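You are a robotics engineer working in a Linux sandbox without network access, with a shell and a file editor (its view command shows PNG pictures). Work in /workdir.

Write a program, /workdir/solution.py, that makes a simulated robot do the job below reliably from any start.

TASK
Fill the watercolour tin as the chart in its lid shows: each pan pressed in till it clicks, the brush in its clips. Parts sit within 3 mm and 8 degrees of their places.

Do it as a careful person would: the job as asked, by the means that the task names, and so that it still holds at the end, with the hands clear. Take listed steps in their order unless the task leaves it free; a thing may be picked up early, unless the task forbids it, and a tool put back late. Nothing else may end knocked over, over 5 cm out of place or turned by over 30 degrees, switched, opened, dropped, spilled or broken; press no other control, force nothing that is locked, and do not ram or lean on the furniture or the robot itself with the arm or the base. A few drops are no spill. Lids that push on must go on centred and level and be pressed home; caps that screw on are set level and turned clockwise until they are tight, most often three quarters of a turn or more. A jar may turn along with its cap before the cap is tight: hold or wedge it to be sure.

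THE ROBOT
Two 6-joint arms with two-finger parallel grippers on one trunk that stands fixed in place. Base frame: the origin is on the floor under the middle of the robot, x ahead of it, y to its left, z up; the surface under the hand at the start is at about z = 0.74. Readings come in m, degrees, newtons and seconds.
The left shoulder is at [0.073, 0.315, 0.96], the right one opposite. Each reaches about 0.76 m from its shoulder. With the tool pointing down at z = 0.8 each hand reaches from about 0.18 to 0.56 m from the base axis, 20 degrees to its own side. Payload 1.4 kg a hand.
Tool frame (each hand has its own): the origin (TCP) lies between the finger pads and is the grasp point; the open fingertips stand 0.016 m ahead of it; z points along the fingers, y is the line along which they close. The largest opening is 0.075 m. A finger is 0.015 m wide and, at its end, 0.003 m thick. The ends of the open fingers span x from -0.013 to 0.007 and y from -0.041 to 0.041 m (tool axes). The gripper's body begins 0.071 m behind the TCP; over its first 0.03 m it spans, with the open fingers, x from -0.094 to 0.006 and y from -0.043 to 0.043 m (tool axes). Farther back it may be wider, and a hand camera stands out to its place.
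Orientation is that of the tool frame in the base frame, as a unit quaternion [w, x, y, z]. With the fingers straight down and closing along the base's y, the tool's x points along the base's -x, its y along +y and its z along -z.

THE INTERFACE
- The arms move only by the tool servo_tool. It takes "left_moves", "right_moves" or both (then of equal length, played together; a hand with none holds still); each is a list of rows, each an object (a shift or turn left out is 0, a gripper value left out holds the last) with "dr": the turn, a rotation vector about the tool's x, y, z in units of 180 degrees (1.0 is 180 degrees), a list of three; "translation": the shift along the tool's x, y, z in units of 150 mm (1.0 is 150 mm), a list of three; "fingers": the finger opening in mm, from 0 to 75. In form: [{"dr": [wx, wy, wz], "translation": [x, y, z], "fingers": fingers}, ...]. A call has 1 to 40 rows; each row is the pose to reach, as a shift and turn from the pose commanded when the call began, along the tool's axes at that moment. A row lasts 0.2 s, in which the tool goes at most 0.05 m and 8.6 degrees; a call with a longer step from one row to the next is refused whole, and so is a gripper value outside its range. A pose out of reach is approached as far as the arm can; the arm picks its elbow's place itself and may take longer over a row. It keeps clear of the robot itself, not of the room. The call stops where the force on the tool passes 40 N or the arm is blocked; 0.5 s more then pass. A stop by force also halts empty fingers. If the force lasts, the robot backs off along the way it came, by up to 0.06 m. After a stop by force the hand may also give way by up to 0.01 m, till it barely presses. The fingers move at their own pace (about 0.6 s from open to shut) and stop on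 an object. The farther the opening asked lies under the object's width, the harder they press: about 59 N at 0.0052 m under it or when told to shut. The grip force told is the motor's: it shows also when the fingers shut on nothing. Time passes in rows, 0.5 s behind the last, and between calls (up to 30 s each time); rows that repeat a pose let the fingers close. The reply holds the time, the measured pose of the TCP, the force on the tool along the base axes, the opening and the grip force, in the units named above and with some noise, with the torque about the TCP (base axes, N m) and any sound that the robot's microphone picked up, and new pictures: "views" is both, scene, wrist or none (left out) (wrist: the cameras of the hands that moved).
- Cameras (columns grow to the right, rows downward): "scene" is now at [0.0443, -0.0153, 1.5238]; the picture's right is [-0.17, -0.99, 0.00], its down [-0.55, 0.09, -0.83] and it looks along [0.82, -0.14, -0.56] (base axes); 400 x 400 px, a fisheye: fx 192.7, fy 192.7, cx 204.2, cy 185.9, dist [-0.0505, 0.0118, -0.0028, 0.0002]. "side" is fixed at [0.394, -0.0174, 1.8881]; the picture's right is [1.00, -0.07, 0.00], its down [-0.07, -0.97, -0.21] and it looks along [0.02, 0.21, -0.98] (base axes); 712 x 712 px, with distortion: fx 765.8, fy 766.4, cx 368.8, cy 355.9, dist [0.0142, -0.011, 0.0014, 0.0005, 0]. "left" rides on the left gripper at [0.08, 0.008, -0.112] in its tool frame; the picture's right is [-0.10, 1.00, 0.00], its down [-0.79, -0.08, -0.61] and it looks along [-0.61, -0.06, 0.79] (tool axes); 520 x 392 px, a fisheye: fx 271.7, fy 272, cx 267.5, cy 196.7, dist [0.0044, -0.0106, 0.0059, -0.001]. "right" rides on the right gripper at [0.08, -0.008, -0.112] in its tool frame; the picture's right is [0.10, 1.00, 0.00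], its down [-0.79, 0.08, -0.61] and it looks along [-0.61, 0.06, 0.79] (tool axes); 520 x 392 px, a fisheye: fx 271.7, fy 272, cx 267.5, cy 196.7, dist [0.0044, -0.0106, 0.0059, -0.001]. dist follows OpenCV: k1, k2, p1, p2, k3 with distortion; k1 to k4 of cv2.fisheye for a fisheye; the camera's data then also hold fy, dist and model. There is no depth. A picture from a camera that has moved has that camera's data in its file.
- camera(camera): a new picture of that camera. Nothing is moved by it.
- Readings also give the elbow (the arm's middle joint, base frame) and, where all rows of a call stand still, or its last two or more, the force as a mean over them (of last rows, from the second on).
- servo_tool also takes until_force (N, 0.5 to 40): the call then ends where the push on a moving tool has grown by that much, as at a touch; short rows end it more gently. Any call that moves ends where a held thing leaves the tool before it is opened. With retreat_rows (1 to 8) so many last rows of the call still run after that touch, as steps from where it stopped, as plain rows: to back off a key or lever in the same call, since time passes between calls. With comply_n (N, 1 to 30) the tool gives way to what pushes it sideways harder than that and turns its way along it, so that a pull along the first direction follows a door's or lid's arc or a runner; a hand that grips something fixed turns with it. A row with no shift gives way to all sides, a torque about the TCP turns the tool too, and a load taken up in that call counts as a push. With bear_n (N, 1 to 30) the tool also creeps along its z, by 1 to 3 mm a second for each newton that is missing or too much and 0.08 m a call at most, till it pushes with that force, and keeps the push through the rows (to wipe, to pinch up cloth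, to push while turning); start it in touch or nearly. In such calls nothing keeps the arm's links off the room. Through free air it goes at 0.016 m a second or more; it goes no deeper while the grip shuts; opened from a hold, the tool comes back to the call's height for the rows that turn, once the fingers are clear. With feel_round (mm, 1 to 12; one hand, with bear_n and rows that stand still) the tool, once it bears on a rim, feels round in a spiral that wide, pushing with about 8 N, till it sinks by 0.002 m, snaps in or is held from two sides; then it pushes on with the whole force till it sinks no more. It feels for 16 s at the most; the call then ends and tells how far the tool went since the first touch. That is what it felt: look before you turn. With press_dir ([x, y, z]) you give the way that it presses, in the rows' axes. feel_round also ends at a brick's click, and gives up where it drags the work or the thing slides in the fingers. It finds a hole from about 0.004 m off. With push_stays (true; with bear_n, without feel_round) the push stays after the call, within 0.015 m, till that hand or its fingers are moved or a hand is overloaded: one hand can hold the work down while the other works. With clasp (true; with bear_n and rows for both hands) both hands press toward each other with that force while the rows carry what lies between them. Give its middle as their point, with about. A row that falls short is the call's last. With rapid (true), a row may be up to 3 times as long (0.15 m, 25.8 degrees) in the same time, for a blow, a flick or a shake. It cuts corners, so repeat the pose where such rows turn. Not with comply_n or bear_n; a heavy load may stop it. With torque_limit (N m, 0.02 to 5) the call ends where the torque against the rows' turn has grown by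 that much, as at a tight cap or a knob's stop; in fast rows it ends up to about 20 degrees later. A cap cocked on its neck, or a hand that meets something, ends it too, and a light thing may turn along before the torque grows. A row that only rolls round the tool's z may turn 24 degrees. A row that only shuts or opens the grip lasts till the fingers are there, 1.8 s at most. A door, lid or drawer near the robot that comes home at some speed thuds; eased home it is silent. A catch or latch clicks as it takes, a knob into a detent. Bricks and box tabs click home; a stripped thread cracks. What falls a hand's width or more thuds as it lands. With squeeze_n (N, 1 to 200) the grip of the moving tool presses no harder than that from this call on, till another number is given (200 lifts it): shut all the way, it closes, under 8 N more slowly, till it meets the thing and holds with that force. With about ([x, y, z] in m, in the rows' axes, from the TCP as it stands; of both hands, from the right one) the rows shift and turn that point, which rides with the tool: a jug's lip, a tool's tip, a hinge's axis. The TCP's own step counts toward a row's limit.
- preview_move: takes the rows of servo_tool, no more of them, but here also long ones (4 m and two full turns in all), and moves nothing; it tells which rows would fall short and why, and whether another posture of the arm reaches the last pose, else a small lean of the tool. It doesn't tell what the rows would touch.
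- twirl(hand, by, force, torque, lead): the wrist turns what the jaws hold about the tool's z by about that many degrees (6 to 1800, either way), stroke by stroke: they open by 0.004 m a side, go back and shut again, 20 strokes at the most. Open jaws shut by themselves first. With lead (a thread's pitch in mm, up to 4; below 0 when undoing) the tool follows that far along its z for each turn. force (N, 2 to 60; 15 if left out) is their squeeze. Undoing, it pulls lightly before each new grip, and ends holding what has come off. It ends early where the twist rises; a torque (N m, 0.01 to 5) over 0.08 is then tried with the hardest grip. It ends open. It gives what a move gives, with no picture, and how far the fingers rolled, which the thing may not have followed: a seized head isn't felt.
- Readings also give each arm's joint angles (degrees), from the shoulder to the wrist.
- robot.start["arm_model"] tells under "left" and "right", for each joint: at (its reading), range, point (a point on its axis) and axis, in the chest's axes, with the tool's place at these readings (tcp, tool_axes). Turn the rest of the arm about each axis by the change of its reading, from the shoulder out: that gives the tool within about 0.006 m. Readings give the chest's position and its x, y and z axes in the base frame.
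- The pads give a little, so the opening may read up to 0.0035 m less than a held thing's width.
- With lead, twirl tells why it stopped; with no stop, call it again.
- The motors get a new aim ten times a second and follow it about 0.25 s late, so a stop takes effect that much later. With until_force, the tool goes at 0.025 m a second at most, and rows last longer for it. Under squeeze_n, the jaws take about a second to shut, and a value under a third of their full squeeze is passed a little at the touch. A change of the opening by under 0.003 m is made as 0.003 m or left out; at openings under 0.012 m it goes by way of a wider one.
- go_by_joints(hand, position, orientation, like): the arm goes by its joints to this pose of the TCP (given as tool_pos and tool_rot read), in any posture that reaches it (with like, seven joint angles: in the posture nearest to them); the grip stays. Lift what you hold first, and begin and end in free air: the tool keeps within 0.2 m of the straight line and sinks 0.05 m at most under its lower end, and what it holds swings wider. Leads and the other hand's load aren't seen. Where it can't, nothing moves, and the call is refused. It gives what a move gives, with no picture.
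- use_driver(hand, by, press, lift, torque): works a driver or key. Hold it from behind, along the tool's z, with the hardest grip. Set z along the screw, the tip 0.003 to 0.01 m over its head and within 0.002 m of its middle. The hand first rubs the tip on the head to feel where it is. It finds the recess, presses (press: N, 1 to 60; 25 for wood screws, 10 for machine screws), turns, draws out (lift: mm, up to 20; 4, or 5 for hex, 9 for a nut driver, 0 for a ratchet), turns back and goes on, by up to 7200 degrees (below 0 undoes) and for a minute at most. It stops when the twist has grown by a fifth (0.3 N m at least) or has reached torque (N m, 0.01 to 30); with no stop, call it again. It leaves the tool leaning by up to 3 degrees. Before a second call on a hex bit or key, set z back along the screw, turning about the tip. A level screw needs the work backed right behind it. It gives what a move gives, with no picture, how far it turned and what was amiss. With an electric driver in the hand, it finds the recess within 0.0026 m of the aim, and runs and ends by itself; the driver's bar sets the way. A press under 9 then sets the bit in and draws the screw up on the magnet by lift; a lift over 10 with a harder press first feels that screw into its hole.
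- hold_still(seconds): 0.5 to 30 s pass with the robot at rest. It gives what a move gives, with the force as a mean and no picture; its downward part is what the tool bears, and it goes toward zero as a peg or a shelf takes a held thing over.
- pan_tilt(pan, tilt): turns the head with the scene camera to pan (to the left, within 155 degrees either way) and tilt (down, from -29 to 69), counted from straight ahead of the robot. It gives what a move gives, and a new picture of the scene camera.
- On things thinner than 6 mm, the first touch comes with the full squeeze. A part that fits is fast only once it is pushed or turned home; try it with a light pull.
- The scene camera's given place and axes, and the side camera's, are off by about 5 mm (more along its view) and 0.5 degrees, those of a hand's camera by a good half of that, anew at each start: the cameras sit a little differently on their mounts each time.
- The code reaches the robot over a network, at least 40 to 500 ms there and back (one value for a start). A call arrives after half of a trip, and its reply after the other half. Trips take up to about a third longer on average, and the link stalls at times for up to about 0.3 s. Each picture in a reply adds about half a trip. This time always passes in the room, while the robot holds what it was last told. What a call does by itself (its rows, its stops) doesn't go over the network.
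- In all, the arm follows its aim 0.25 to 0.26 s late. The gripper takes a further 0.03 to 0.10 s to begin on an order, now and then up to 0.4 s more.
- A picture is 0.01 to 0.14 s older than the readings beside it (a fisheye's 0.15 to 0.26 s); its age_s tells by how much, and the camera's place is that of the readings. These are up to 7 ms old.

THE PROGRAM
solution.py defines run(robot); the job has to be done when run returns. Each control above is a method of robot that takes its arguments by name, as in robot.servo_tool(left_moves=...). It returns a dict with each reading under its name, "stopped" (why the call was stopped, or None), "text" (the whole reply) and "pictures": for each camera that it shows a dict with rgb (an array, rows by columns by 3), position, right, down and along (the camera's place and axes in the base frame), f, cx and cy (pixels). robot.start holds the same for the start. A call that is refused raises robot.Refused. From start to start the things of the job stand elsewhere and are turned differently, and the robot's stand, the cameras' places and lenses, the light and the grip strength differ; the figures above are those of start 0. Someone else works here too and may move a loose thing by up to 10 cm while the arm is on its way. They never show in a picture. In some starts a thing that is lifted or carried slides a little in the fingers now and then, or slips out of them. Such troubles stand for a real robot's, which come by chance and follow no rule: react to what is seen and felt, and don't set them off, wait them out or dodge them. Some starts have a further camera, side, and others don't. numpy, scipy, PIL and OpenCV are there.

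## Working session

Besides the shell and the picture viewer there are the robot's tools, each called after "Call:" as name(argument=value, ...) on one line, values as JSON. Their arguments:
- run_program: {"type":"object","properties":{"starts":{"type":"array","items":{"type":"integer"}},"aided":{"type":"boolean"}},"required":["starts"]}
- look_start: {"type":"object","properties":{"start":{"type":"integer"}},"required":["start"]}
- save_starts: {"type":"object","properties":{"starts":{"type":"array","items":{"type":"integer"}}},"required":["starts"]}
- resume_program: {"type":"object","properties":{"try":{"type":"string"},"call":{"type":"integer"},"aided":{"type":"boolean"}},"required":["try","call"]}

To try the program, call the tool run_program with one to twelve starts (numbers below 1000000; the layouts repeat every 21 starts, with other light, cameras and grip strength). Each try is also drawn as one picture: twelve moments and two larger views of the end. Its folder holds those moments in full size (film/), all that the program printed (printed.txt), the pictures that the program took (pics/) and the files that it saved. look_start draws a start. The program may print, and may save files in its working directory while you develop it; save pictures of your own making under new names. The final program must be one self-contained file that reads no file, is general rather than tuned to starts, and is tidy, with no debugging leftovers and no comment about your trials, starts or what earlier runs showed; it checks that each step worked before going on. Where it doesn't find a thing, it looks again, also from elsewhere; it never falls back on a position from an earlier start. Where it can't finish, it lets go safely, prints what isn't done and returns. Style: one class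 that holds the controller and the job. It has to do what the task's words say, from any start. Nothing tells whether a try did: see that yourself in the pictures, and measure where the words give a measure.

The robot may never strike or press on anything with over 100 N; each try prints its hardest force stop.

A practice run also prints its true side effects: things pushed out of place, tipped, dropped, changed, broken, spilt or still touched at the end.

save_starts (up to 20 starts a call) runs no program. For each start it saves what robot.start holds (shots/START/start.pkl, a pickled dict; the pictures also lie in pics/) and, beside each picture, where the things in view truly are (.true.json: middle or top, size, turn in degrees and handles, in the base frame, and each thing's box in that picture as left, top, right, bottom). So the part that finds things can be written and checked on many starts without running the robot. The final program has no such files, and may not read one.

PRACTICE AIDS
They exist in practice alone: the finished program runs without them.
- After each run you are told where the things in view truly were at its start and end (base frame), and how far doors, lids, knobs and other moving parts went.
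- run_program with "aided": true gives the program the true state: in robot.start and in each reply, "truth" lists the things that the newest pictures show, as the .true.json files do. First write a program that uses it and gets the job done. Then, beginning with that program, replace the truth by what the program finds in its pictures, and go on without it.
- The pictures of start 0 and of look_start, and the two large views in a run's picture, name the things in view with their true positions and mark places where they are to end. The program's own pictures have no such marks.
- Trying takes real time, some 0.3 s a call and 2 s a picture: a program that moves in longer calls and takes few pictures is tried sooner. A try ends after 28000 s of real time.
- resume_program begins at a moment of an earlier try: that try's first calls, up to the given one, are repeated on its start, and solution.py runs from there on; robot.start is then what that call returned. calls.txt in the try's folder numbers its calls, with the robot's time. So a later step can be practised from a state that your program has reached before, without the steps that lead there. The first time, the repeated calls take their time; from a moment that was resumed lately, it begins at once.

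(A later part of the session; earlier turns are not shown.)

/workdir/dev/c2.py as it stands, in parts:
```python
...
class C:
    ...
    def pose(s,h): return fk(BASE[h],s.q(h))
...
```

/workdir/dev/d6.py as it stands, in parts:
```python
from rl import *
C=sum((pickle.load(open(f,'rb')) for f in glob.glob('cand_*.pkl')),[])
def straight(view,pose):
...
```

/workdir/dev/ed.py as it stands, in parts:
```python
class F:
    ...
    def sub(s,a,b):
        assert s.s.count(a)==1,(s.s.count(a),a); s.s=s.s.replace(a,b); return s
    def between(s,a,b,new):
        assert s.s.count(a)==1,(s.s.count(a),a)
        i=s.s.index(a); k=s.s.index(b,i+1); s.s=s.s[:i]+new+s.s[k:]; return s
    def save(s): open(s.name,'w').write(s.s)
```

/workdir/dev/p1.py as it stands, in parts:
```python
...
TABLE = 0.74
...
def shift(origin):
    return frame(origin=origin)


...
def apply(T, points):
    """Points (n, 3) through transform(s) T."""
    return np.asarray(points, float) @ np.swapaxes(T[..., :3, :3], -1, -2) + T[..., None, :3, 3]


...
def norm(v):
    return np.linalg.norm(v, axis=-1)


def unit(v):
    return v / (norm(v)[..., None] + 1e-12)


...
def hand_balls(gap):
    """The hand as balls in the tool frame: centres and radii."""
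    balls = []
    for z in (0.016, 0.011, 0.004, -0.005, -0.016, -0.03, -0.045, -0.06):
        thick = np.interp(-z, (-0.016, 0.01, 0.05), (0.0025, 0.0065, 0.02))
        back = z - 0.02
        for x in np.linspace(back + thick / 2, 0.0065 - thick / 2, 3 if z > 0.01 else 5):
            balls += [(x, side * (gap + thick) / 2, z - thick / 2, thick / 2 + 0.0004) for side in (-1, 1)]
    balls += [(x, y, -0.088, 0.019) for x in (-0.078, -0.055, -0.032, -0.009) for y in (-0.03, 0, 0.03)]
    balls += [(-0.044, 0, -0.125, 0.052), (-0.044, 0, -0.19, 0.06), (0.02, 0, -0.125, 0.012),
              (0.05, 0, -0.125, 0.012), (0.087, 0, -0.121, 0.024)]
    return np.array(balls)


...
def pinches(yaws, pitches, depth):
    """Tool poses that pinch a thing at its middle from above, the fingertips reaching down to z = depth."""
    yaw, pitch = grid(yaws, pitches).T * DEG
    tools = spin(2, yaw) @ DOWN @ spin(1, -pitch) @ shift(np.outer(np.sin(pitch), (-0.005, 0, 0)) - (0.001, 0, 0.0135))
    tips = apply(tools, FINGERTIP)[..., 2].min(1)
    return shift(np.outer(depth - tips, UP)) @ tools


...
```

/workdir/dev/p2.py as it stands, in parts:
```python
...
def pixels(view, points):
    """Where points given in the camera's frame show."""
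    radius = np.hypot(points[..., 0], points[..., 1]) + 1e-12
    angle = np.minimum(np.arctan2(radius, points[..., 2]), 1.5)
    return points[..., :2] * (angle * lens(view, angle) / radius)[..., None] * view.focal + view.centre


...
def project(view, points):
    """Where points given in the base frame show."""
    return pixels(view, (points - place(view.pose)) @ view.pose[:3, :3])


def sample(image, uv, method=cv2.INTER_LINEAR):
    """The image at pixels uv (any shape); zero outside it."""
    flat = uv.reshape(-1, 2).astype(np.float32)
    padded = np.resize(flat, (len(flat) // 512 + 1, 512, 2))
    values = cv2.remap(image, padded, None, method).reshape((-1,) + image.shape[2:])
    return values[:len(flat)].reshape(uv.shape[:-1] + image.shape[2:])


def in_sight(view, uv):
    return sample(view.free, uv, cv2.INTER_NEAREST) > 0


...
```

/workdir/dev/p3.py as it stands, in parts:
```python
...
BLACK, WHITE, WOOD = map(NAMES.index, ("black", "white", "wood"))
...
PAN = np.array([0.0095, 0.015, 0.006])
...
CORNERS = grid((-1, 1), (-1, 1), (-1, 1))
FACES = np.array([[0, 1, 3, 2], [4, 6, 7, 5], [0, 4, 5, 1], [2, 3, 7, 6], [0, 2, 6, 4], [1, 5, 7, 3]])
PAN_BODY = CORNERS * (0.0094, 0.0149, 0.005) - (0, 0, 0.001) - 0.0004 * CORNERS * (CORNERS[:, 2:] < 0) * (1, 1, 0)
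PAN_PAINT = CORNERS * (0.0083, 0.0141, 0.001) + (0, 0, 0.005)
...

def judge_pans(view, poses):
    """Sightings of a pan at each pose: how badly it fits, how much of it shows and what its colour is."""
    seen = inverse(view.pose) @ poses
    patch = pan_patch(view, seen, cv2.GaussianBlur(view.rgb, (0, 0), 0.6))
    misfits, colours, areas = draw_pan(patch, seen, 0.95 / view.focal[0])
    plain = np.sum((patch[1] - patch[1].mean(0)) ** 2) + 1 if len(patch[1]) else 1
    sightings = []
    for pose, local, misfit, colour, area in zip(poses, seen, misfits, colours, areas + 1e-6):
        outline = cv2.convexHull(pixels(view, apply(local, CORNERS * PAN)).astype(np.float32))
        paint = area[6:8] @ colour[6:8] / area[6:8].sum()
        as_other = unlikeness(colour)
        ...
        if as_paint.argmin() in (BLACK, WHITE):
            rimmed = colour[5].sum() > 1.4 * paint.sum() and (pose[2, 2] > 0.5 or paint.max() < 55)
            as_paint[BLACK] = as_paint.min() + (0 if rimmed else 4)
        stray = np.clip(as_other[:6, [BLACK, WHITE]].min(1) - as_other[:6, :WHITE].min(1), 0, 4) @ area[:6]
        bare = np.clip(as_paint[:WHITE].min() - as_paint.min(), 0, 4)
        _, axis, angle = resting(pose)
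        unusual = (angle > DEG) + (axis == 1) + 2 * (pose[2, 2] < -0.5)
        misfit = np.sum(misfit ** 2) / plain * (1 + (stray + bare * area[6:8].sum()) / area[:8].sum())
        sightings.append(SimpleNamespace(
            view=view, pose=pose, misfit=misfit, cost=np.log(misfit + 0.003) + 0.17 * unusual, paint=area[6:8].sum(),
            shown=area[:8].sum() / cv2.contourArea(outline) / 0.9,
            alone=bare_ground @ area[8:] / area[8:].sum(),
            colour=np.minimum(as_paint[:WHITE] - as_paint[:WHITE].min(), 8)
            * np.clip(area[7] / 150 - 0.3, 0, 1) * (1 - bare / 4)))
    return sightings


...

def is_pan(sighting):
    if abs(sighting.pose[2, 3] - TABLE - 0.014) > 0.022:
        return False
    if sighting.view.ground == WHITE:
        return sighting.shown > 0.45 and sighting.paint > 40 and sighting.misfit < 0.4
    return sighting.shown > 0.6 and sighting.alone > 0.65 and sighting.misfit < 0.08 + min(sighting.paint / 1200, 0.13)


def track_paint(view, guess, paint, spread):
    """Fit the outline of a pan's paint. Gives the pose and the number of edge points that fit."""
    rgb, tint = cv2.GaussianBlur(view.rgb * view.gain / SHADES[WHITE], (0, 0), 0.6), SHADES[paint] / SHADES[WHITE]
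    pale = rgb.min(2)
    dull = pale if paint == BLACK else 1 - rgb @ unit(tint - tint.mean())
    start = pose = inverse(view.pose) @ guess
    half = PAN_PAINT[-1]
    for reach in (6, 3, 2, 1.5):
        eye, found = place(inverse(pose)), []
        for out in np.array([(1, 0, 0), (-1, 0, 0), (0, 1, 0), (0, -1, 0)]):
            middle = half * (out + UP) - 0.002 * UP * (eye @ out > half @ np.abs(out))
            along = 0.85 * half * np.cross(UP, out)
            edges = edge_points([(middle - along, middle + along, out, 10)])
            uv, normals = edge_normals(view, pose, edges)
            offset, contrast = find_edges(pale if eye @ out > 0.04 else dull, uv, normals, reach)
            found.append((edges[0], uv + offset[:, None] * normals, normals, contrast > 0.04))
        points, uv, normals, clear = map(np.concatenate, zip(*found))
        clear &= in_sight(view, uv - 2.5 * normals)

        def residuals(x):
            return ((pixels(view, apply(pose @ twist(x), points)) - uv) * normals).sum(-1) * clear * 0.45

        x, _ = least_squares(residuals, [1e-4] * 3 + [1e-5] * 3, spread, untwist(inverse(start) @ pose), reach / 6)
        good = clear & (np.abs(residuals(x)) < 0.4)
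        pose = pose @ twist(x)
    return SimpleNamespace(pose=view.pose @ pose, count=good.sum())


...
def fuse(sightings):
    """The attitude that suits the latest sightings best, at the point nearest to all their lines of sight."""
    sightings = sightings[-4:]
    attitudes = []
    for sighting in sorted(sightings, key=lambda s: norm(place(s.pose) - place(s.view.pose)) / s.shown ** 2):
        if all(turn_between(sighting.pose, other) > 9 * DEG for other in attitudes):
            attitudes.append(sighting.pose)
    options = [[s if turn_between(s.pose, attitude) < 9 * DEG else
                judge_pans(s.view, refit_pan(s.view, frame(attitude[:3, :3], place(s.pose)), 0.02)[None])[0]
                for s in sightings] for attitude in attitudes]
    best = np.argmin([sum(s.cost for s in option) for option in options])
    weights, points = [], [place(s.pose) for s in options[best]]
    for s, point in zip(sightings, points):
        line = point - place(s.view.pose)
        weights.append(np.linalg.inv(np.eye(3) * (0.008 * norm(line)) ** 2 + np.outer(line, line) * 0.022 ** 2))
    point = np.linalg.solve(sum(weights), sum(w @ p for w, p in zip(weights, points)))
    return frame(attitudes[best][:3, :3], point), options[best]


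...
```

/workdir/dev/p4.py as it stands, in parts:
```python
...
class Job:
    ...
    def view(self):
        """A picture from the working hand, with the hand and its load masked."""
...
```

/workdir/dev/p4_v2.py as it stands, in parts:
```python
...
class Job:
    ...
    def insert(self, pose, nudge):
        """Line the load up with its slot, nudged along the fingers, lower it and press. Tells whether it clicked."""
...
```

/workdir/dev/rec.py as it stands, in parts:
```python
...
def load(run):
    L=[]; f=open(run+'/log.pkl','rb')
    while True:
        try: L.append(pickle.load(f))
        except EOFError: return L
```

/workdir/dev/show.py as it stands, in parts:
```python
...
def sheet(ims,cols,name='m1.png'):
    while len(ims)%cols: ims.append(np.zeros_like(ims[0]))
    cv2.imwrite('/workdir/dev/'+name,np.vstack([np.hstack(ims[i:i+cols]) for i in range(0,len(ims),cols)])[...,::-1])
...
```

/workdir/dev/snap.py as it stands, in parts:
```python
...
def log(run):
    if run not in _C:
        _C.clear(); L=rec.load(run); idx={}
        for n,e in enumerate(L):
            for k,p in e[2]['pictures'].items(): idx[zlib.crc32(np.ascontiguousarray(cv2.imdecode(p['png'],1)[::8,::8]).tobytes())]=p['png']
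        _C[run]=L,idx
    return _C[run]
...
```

View /workdir/dev/m1.png

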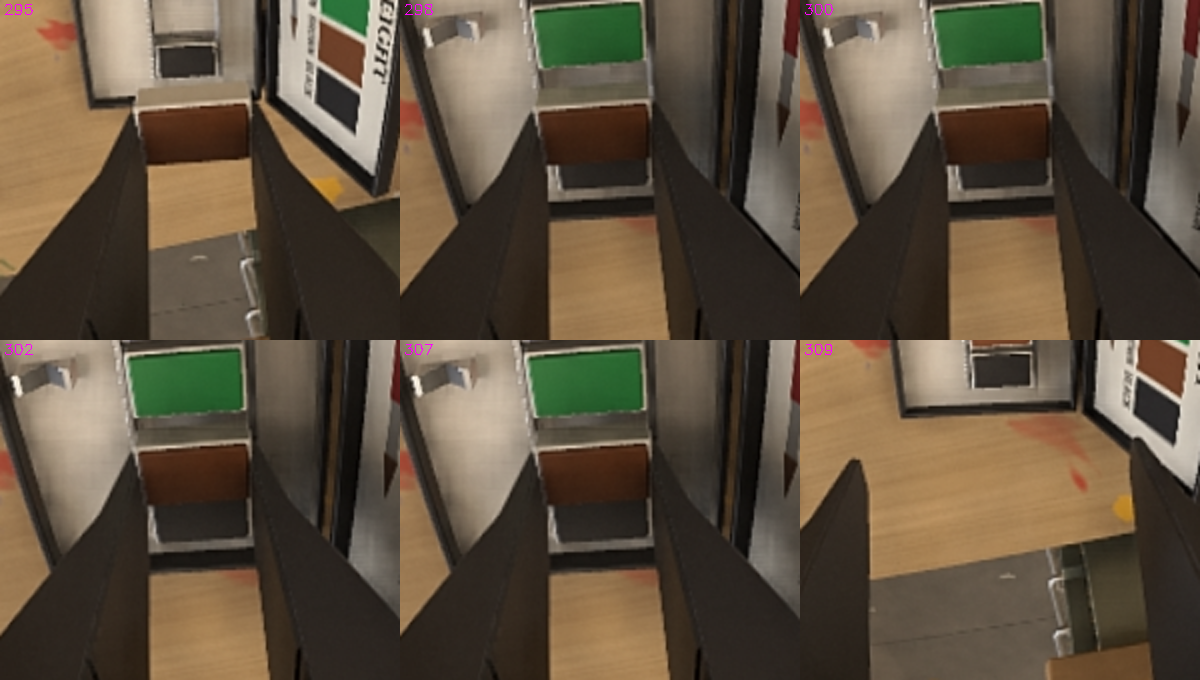

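```bash
cd /workdir/dev; mkdir -p v4; cp p1.py p2.py p3.py p4.py dbg.py v4/; cat > /tmp/e.py <<'EOF'
import sys; sys.path.insert(0,'/workdir/dev')
from ed import F
f=F('p1.py')
f.sub("""    balls += [(x, y, -0.088, 0.019)""","""    for z in np.arange(-0.058, 0, 0.006):
        outer = gap / 2 + np.interp(-z, (-0.016, 0.011, 0.04, 0.065), (0.0029, 0.0077, 0.0195, 0.008)) - 0.002
        balls += [(x, side * outer, z, 0.002) for x in (z - 0.019, 0.005) for side in (-1, 1)]
    balls += [(x, y, -0.088, 0.019)""")
f.sub("shift(np.outer(np.sin(pitch), (-0.005, 0, 0)) - (0.001, 0, 0.0135))","shift(np.outer(np.sin(pitch).clip(-0.3, 0.6), (-0.008, 0, 0)) - (-0.0005, 0, 0.0135))")
f.save()

f=F('p3.py')
f.sub('''def judge_pans(view, poses):
    """Sightings of a pan at each pose: how badly it fits, how much of it shows and what its colour is."""
''','''def straightness(view, image, pose):
    """For each face of a pan (camera frame), the share of its outline that shows as a straight edge; and its area."""
    uv = pixels(view, np.concatenate([apply(pose, PAN_BODY)[FACES[:5]], apply(pose, PAN_PAINT)[FACES[5:]]]))
    sides = np.roll(uv, -1, 1) - uv
    along = unit(sides)[:, :, None]
    across = along[..., ::-1] * (-1, 1)
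    points = (uv[:, :, None] + sides[:, :, None] * np.linspace(0.2, 0.8, 6)[:, None]
              + across * np.linspace(-1, 1, 5).reshape(-1, 1, 1, 1, 1))
    rise, drift = (norm(sample(image, points + step) - sample(image, points - step)) for step in (across, along))
    shown = in_sight(view, points)
    shares = (np.clip(10 * (rise - 3 * drift), 0, 1) * shown).sum(-1) / (shown.sum(-1) + 0.5)
    return shares.max(0).mean(1), np.maximum(sides[:, 0, 1] * sides[:, 1, 0] - sides[:, 0, 0] * sides[:, 1, 1], 0)


def judge_pans(view, poses):
    """Sightings of a pan at each pose: how badly it fits, how much of it shows and what its colour is."""
    levels = cv2.GaussianBlur(np.log(view.rgb * view.gain + 20), (0, 0), 0.7)
''')
f.sub('''        sightings.append(SimpleNamespace(
''','''        shares, sizes = straightness(view, levels, local)
        shares = shares[sizes >= 0.4 * sizes.max()]
        sightings.append(SimpleNamespace(
''')
f.sub('''            alone=bare_ground @ area[8:] / area[8:].sum(),
''','''            alone=bare_ground @ area[8:] / area[8:].sum(), straight=shares.max(), boxy=shares.mean(),
''')
f.between("def is_pan(sighting):","def track_paint",'''def is_pan(sighting):
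    """Whether a sighting is of a pan rather than of a stain, a shadow or an edge."""
    if abs(sighting.pose[2, 3] - TABLE - 0.014) > 0.022:
        return False
    if sighting.view.ground == WHITE:
        return sighting.shown > 0.45 and sighting.paint > 40 and sighting.misfit < 0.4 and sighting.straight > 0.4
    straight = sighting.straight if sighting.colour.max() > 3 else sighting.boxy
    return sighting.shown > 0.6 and sighting.alone > 0.4 and straight > 0.5 + 0.5 * sighting.misfit


''')
f.sub("np.outer(line, line) * 0.022 ** 2))","np.outer(line, line) * (0.015 + 0.2 * s.misfit) ** 2))")
f.save()
EOF
python /tmp/e.py; cat > d7.py <<'EOF'
from rl import *
C=sum((pickle.load(open(f,'rb')) for f in glob.glob('cand_*.pkl')),[])
def crop(c):
    v=c['view']; w=int(5.5/c['dist']); im=(v.rgb*(.6+.4*v.free[...,None])).astype(np.uint8)[60-w:60+w,60-w:60+w]; s=128/(2*w); im=cv2.resize(im,(128,128),interpolation=cv2.INTER_CUBIC)
    u=(project(v,apply(c['pose'],CORNERS*PAN))-(60-w)+.5)*s-.5
    for p in u: cv2.circle(im,tuple(np.round(p).astype(int).tolist()),1,(0,255,255),-1)
    s=c['s']; cv2.putText(im,'s%.2f b%.2f m%.2f'%(s.straight,s.boxy,s.misfit),(1,10),0,.36,(255,0,255),1); cv2.putText(im,'a%.2f c%.0f'%(s.alone,s.colour.max()),(1,122),0,.36,(255,0,255),1); return im
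C=[c for c in C if c['shown']>.5 and c['dist']>.18]
for c in C: c['s']=judge_pans(c['view'],c['pose'][None])[0]; c['new']=is_pan(c['s'])
real=[c for c in C if c['off']<.005 and c['shown']>.6 and c['dist']<.33]; fake=[c for c in C if c['off']>.016]
A=[c for c in real if not c['new']]; B=[c for c in fake if c['new']]
print(len(real),'missed old',sum(not c['ok'] for c in real),'new',len(A),'| fakes',len(fake),'old',sum(c['ok'] for c in fake),'new',len(B))
print('colourless real boxy',np.sort([c['s'].boxy for c in real if c['s'].colour.max()<=3])*100)
sheet([crop(c) for c in A[:24]]+[np.zeros((128,128,3),np.uint8)]+[crop(c) for c in B[:23]],12)
EOF
OPENBLAS_NUM_THREADS=1 python d7.py
```

```text
512 missed old 27 new 26 | fakes 646 old 28 new 2
colourless real boxy [ 38.7  40.5  42.4  42.9  44.2  44.5  44.5  44.6  44.9  44.9  45.1  47.2  48.8  49.3  49.8  50.3  50.9  54.9  56.6  57.2  59.7  60.6  60.7  62.8  63.1  63.7  63.7  63.9  64.3  64.7  66.3  67.5  73.6  74.1  75.1  77.1
  77.2  77.4  78.3  80.7  83.9  84.9  86.4  86.9  88.5  88.9  91.9  92.3  92.3  92.3]
```

View /workdir/dev/m1.png

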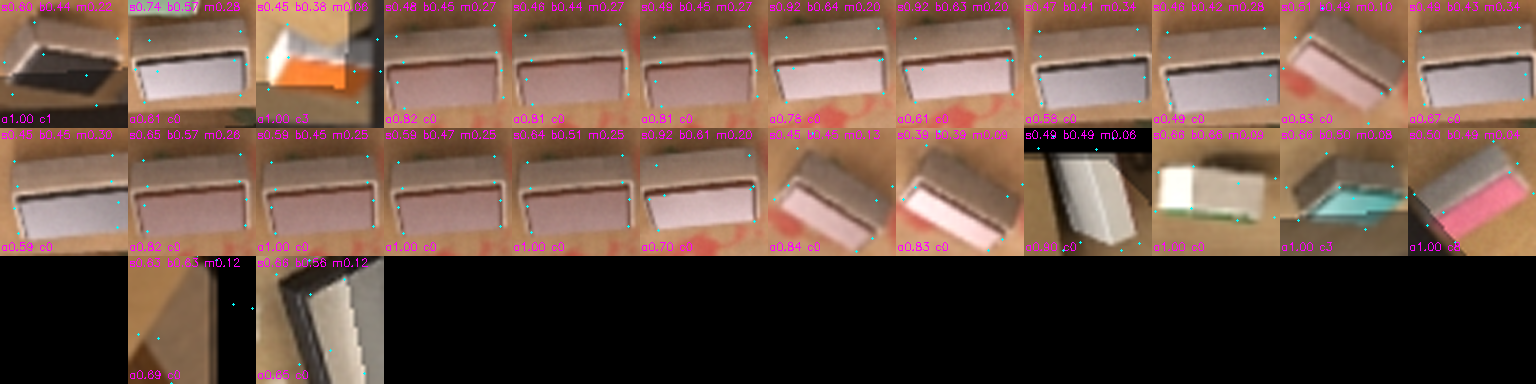

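```bash
cd /workdir; ls; ls dev; wc -l dev/p*.py; cat dev/wrapper.py; cat dev/p1.py
```

```text
dev
pics
runs
shots
solution.py
start0
__pycache__
a1.py
a2.py
a3.pkl
a3.py
a4.py
a5.py
a6.py
a7.py
an1.py
an2.pkl
an2.py
an3.py
an4.py
an5.py
an6.py
an7.py
an8.pkl
an8.py
ba1.py
ba2.pkl
ba2.py
ba3.pkl
ba3.py
ba4.pkl
ba4.py
c2.py
cam.py
cand_a.pkl
chk.py
cl.py
col1.pkl
col1.py
col2.py
collect.py
cols.pkl
d1.py
d2.py
d3.py
d4.py
d5.py
d6.py
d7.py
data.py
dbg.py
e1.py
e2.py
ed.py
ef.py
exp1.py
exp2.py
fake.py
fb1.py
fing.py
h.py
he1.py
he2.py
inhand.pkl
k2.py
kin.py
lag1.pkl
lag1.py
lag2.py
lag3.py
log009.pkl
log014.pkl
m1.png
m2.png
mont.py
mount.py
mounts.pkl
offs.pkl
ov.py
ov2.py
p1.py
p2.py
p3.py
p3_v2.py
p4.py
p4_old.py
p4_v2.py
p4_v3.py
pb2.pkl
pb2.py
pb3.py
pba.py
pf.py
reach.py
rec.py
rect.py
rl.py
show.py
snap.py
summ.py
t.png
t1.py
t10.py
t11.py
t12.py
t13.py
t14.py
t15.py
t16.py
t17.py
t18.py
t2.py
t3.py
t4.py
t4_012.pkl
t4_345.pkl
t5.py
t6.py
t7.py
t7.sh
t8.py
t9.py
tile.py
tr.py
v1.py
v2.py
v3.py
v4
wrapper.py
x1.py
x2.py
x3.py
   191 dev/p1.py
   240 dev/p2.py
   426 dev/p3.py
   395 dev/p3_v2.py
   822 dev/p4.py
   622 dev/p4_old.py
   715 dev/p4_v2.py
   806 dev/p4_v3.py
    45 dev/pb2.py
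    30 dev/pb3.py
    32 dev/pba.py
    34 dev/pf.py
  4358 total
import sys,os; sys.path.insert(0,'/workdir/dev'); os.environ['OPENBLAS_NUM_THREADS']='1'
import dbg
def run(robot): dbg.run(robot)
from copy import copy
from types import SimpleNamespace

import cv2
import numpy as np
from scipy.optimize import linear_sum_assignment
from scipy.spatial.transform import Rotation

DEG = np.pi / 180
UP = np.array([0.0, 0.0, 1.0])
TABLE = 0.74
SAFE_HEIGHT = 0.872


# ---------------------------------------------------------------- geometry

def frame(rotation=np.eye(3), origin=(0, 0, 0)):
    """Homogeneous transform(s) from rotation(s) and origin(s)."""
    rotation, origin = np.asarray(rotation, float), np.asarray(origin, float)
    T = np.zeros(np.broadcast_shapes(rotation.shape[:-2], origin.shape[:-1]) + (4, 4))
    T[..., :3, :3], T[..., :3, 3], T[..., 3, 3] = rotation, origin, 1
    return T


def shift(origin):
    return frame(origin=origin)


def spin(axis, angle):
    """Rotation(s) about a coordinate axis."""
    angle = np.asarray(angle, float)
    T = np.tile(np.eye(4), angle.shape + (1, 1))
    i, j = (axis + 1) % 3, (axis + 2) % 3
    T[..., i, i] = T[..., j, j] = np.cos(angle)
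    T[..., j, i], T[..., i, j] = np.sin(angle), -np.sin(angle)
    return T


def twist(x):
    """Transform(s) from six numbers: a rotation vector and a shift."""
    x = np.asarray(x, float)
    turns = Rotation.from_rotvec(x[..., :3].reshape(-1, 3)).as_matrix()
    return frame(turns.reshape(x.shape[:-1] + (3, 3)), x[..., 3:])


def untwist(T):
    turns = Rotation.from_matrix(T[..., :3, :3].reshape(-1, 3, 3)).as_rotvec()
    return np.concatenate([turns.reshape(T.shape[:-2] + (3,)), T[..., :3, 3]], -1)


def inverse(T):
    back = np.swapaxes(T[..., :3, :3], -1, -2)
    return frame(back, -(back @ T[..., :3, 3:])[..., 0])


def apply(T, points):
    """Points (n, 3) through transform(s) T."""
    return np.asarray(points, float) @ np.swapaxes(T[..., :3, :3], -1, -2) + T[..., None, :3, 3]


def place(T):
    return T[..., :3, 3]


def norm(v):
    return np.linalg.norm(v, axis=-1)


def unit(v):
    return v / (norm(v)[..., None] + 1e-12)


def grid(*axes):
    """All combinations of the values given, one a row."""
    return np.stack(np.meshgrid(*axes, indexing="ij"), -1).reshape(-1, len(axes)).astype(float)


# ---------------------------------------------------------------- the arms

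DOWN = frame(np.diag([-1, 1, -1]))
SHOULDER = {"left": (0.06, 0.3, 0), "right": (0.06, -0.3, 0)}
JOINT_SIGN = {"left": np.array([-1, 1, 1, 1, 1, 1]), "right": np.array([1, 1, 1, 1, -1, -1])}
JOINT_ZERO = np.array([0, 0, 90, 90, 90, 0])
JOINT_LOW = np.array([-100, -88, -64, -178, -88, -118]) * DEG
JOINT_HIGH = np.array([100, 118, 85, -2, 88, 118]) * DEG
STIFFNESS = np.array([80, 80, 80, 10, 10, 10])
PLAY = np.array([0.2, 0.05, 0.03, 0.13, 0.15, 0.09]) * DEG
DEAD_BAND = np.array([0.4, 1.3, 0.8, 1.0, 0.8, 0.8]) * DEG
RUN_UP = np.array([0, 0, 0, -0.8, 0.7, 0.7]) * DEG
FINEST_STEP = np.array([0.3, 0.2, 1, 0.09, 0.12, 0.3]) * DEG
HIP, UPPER_ARM, FOREARM, WRIST_DROP = 0.02, 0.264, (0.245, 0, 0.06), 0.074
WRIST_TO_TOOL = (0.044, 0, 0.1664)
FINGERTIP = np.array([(0.0065, 0, 0.016), (-0.004, 0, 0.016)])


def forward(base, q):
    """Tool pose(s) for joint angles q."""
    T = base @ spin(2, q[..., 0]) @ shift((HIP, 0, 0)) @ spin(1, q[..., 1]) @ shift((0, 0, UPPER_ARM))
    T = T @ spin(1, q[..., 2]) @ shift(FOREARM) @ spin(1, q[..., 3]) @ shift((0, 0, -WRIST_DROP))
    return T @ spin(0, q[..., 4]) @ spin(2, q[..., 5]) @ DOWN @ shift(WRIST_TO_TOOL)


def backward(base, T):
    """Joint angles for tool pose(s) T; out of reach, the elbow lies beyond its limit."""
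    wrist = inverse(base) @ T @ shift(np.negative(WRIST_TO_TOOL)) @ DOWN
    x, y, z = np.moveaxis(place(wrist), -1, 0)
    swing = np.arctan2(y, x)
    M = spin(2, -swing) @ wrist
    lean = np.arctan2(M[..., 0, 2], M[..., 2, 2])
    out, z = np.hypot(x, y) - HIP + WRIST_DROP * np.sin(lean), z + WRIST_DROP * np.cos(lean)
    fore = np.hypot(FOREARM[0], FOREARM[2])
    bend = np.arccos(np.clip((out ** 2 + z ** 2 - UPPER_ARM ** 2 - fore ** 2) / (2 * UPPER_ARM * fore), -1, 1))
    lift = np.arctan2(out, z) - np.arctan2(fore * np.sin(bend), UPPER_ARM + fore * np.cos(bend))
    elbow = bend - np.arctan2(FOREARM[0], FOREARM[2])
    return np.stack([swing, lift, elbow, lean - lift - elbow, -np.arcsin(np.clip(M[..., 1, 2], -1, 1)),
                     np.arctan2(M[..., 1, 0], M[..., 1, 1])], -1)


def leeway(q):
    """How far joint angles stay from their limits."""
    return np.minimum(q - JOINT_LOW, JOINT_HIGH - q).min(-1)


def rise(q, height):
    """Joint angles that lift the hand almost straight up, by turning the shoulder against the wrist."""
    wrist = 1j * UPPER_ARM * np.exp(-1j * q[..., 1]) + complex(*FOREARM[::2]) * np.exp(-1j * (q[..., 1] + q[..., 2]))
    angle = np.arcsin(np.clip((wrist.imag + height) / np.abs(wrist), -0.9, 0.9)) - np.angle(wrist)
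    return np.clip(q + angle[..., None] * (0, -1, 0, 1, 0, 0), JOINT_LOW + 3 * DEG, JOINT_HIGH - 3 * DEG)


def usual_lag(q):
    """How far each joint's aim lies from the joint while it turns backwards (first row) and forwards."""
    reach = norm(place(forward(np.eye(4), q))[:2])
    return (np.outer((-1, 1), (0.6, 0.9 + 2.1 * reach, 0.85, 1.35, 1.3, 1.0)) - (0, 0.35, 0.3, 0, 0, 0)) * DEG


def jacobian(base, q):
    """How the tool point moves with each joint."""
    points = place(forward(base, q[..., None, :] + np.vstack([np.zeros(6), 1e-5 * np.eye(6)])))
    return np.swapaxes(points[..., 1:, :] - points[..., :1, :], -1, -2) / 1e-5


def hand_balls(gap):
    """The hand as balls in the tool frame: centres and radii."""
    balls = []
    for z in (0.016, 0.011, 0.004, -0.005, -0.016, -0.03, -0.045, -0.06):
        thick = np.interp(-z, (-0.016, 0.01, 0.05), (0.0025, 0.0065, 0.02))
        back = z - 0.02
        for x in np.linspace(back + thick / 2, 0.0065 - thick / 2, 3 if z > 0.01 else 5):
            balls += [(x, side * (gap + thick) / 2, z - thick / 2, thick / 2 + 0.0004) for side in (-1, 1)]
    for z in np.arange(-0.058, 0, 0.006):
        outer = gap / 2 + np.interp(-z, (-0.016, 0.011, 0.04, 0.065), (0.0029, 0.0077, 0.0195, 0.008)) - 0.002
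        balls += [(x, side * outer, z, 0.002) for x in (z - 0.019, 0.005) for side in (-1, 1)]
    balls += [(x, y, -0.088, 0.019) for x in (-0.078, -0.055, -0.032, -0.009) for y in (-0.03, 0, 0.03)]
    balls += [(-0.044, 0, -0.125, 0.052), (-0.044, 0, -0.19, 0.06), (0.02, 0, -0.125, 0.012),
              (0.05, 0, -0.125, 0.012), (0.087, 0, -0.121, 0.024)]
    return np.array(balls)


def clearance(poses, balls, boxes):
    """The distance from each ball, carried at each pose, to the nearest of the boxes (pose, half size)."""
    centres = apply(poses, balls[:, :3])
    least = np.full(centres.shape[:-1], np.inf)
    for pose, half in boxes:
        outside = np.abs(apply(inverse(pose), centres)) - half
        least = np.minimum(least, norm(np.maximum(outside, 0)))
    return least - balls[:, 3]


def pinches(yaws, pitches, depth):
    """Tool poses that pinch a thing at its middle from above, the fingertips reaching down to z = depth."""
    yaw, pitch = grid(yaws, pitches).T * DEG
    tools = spin(2, yaw) @ DOWN @ spin(1, -pitch) @ shift(np.outer(np.sin(pitch).clip(-0.3, 0.6), (-0.008, 0, 0)) - (-0.0005, 0, 0.0135))
    tips = apply(tools, FINGERTIP)[..., 2].min(1)
    return shift(np.outer(depth - tips, UP)) @ tools


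def pokes(yaws, pitches, height):
    """Tool poses that put the lowest part of the fingertips on a thing's middle, at z = height."""
    yaw, pitch = grid(yaws, pitches).T * DEG
    tips = np.outer(np.clip(pitch / (10 * DEG), -1, 1), (0.005, 0, 0)) + (0.001, 0, 0.016)
    return shift(height * UP) @ spin(2, yaw) @ DOWN @ spin(1, -pitch) @ shift(-tips)


LID = shift((0, 0.046, 0.013)) @ spin(0, 68 * DEG)


def tin_boxes(tin):
    """The tin's tray and lid as boxes."""
    return [(tin @ shift((0, 0, 0.0065)), np.array([0.103, 0.0465, 0.0065])),
            (tin @ LID @ shift((0, 0.047, -0.004)), np.array([0.103, 0.047, 0.005]))]
```

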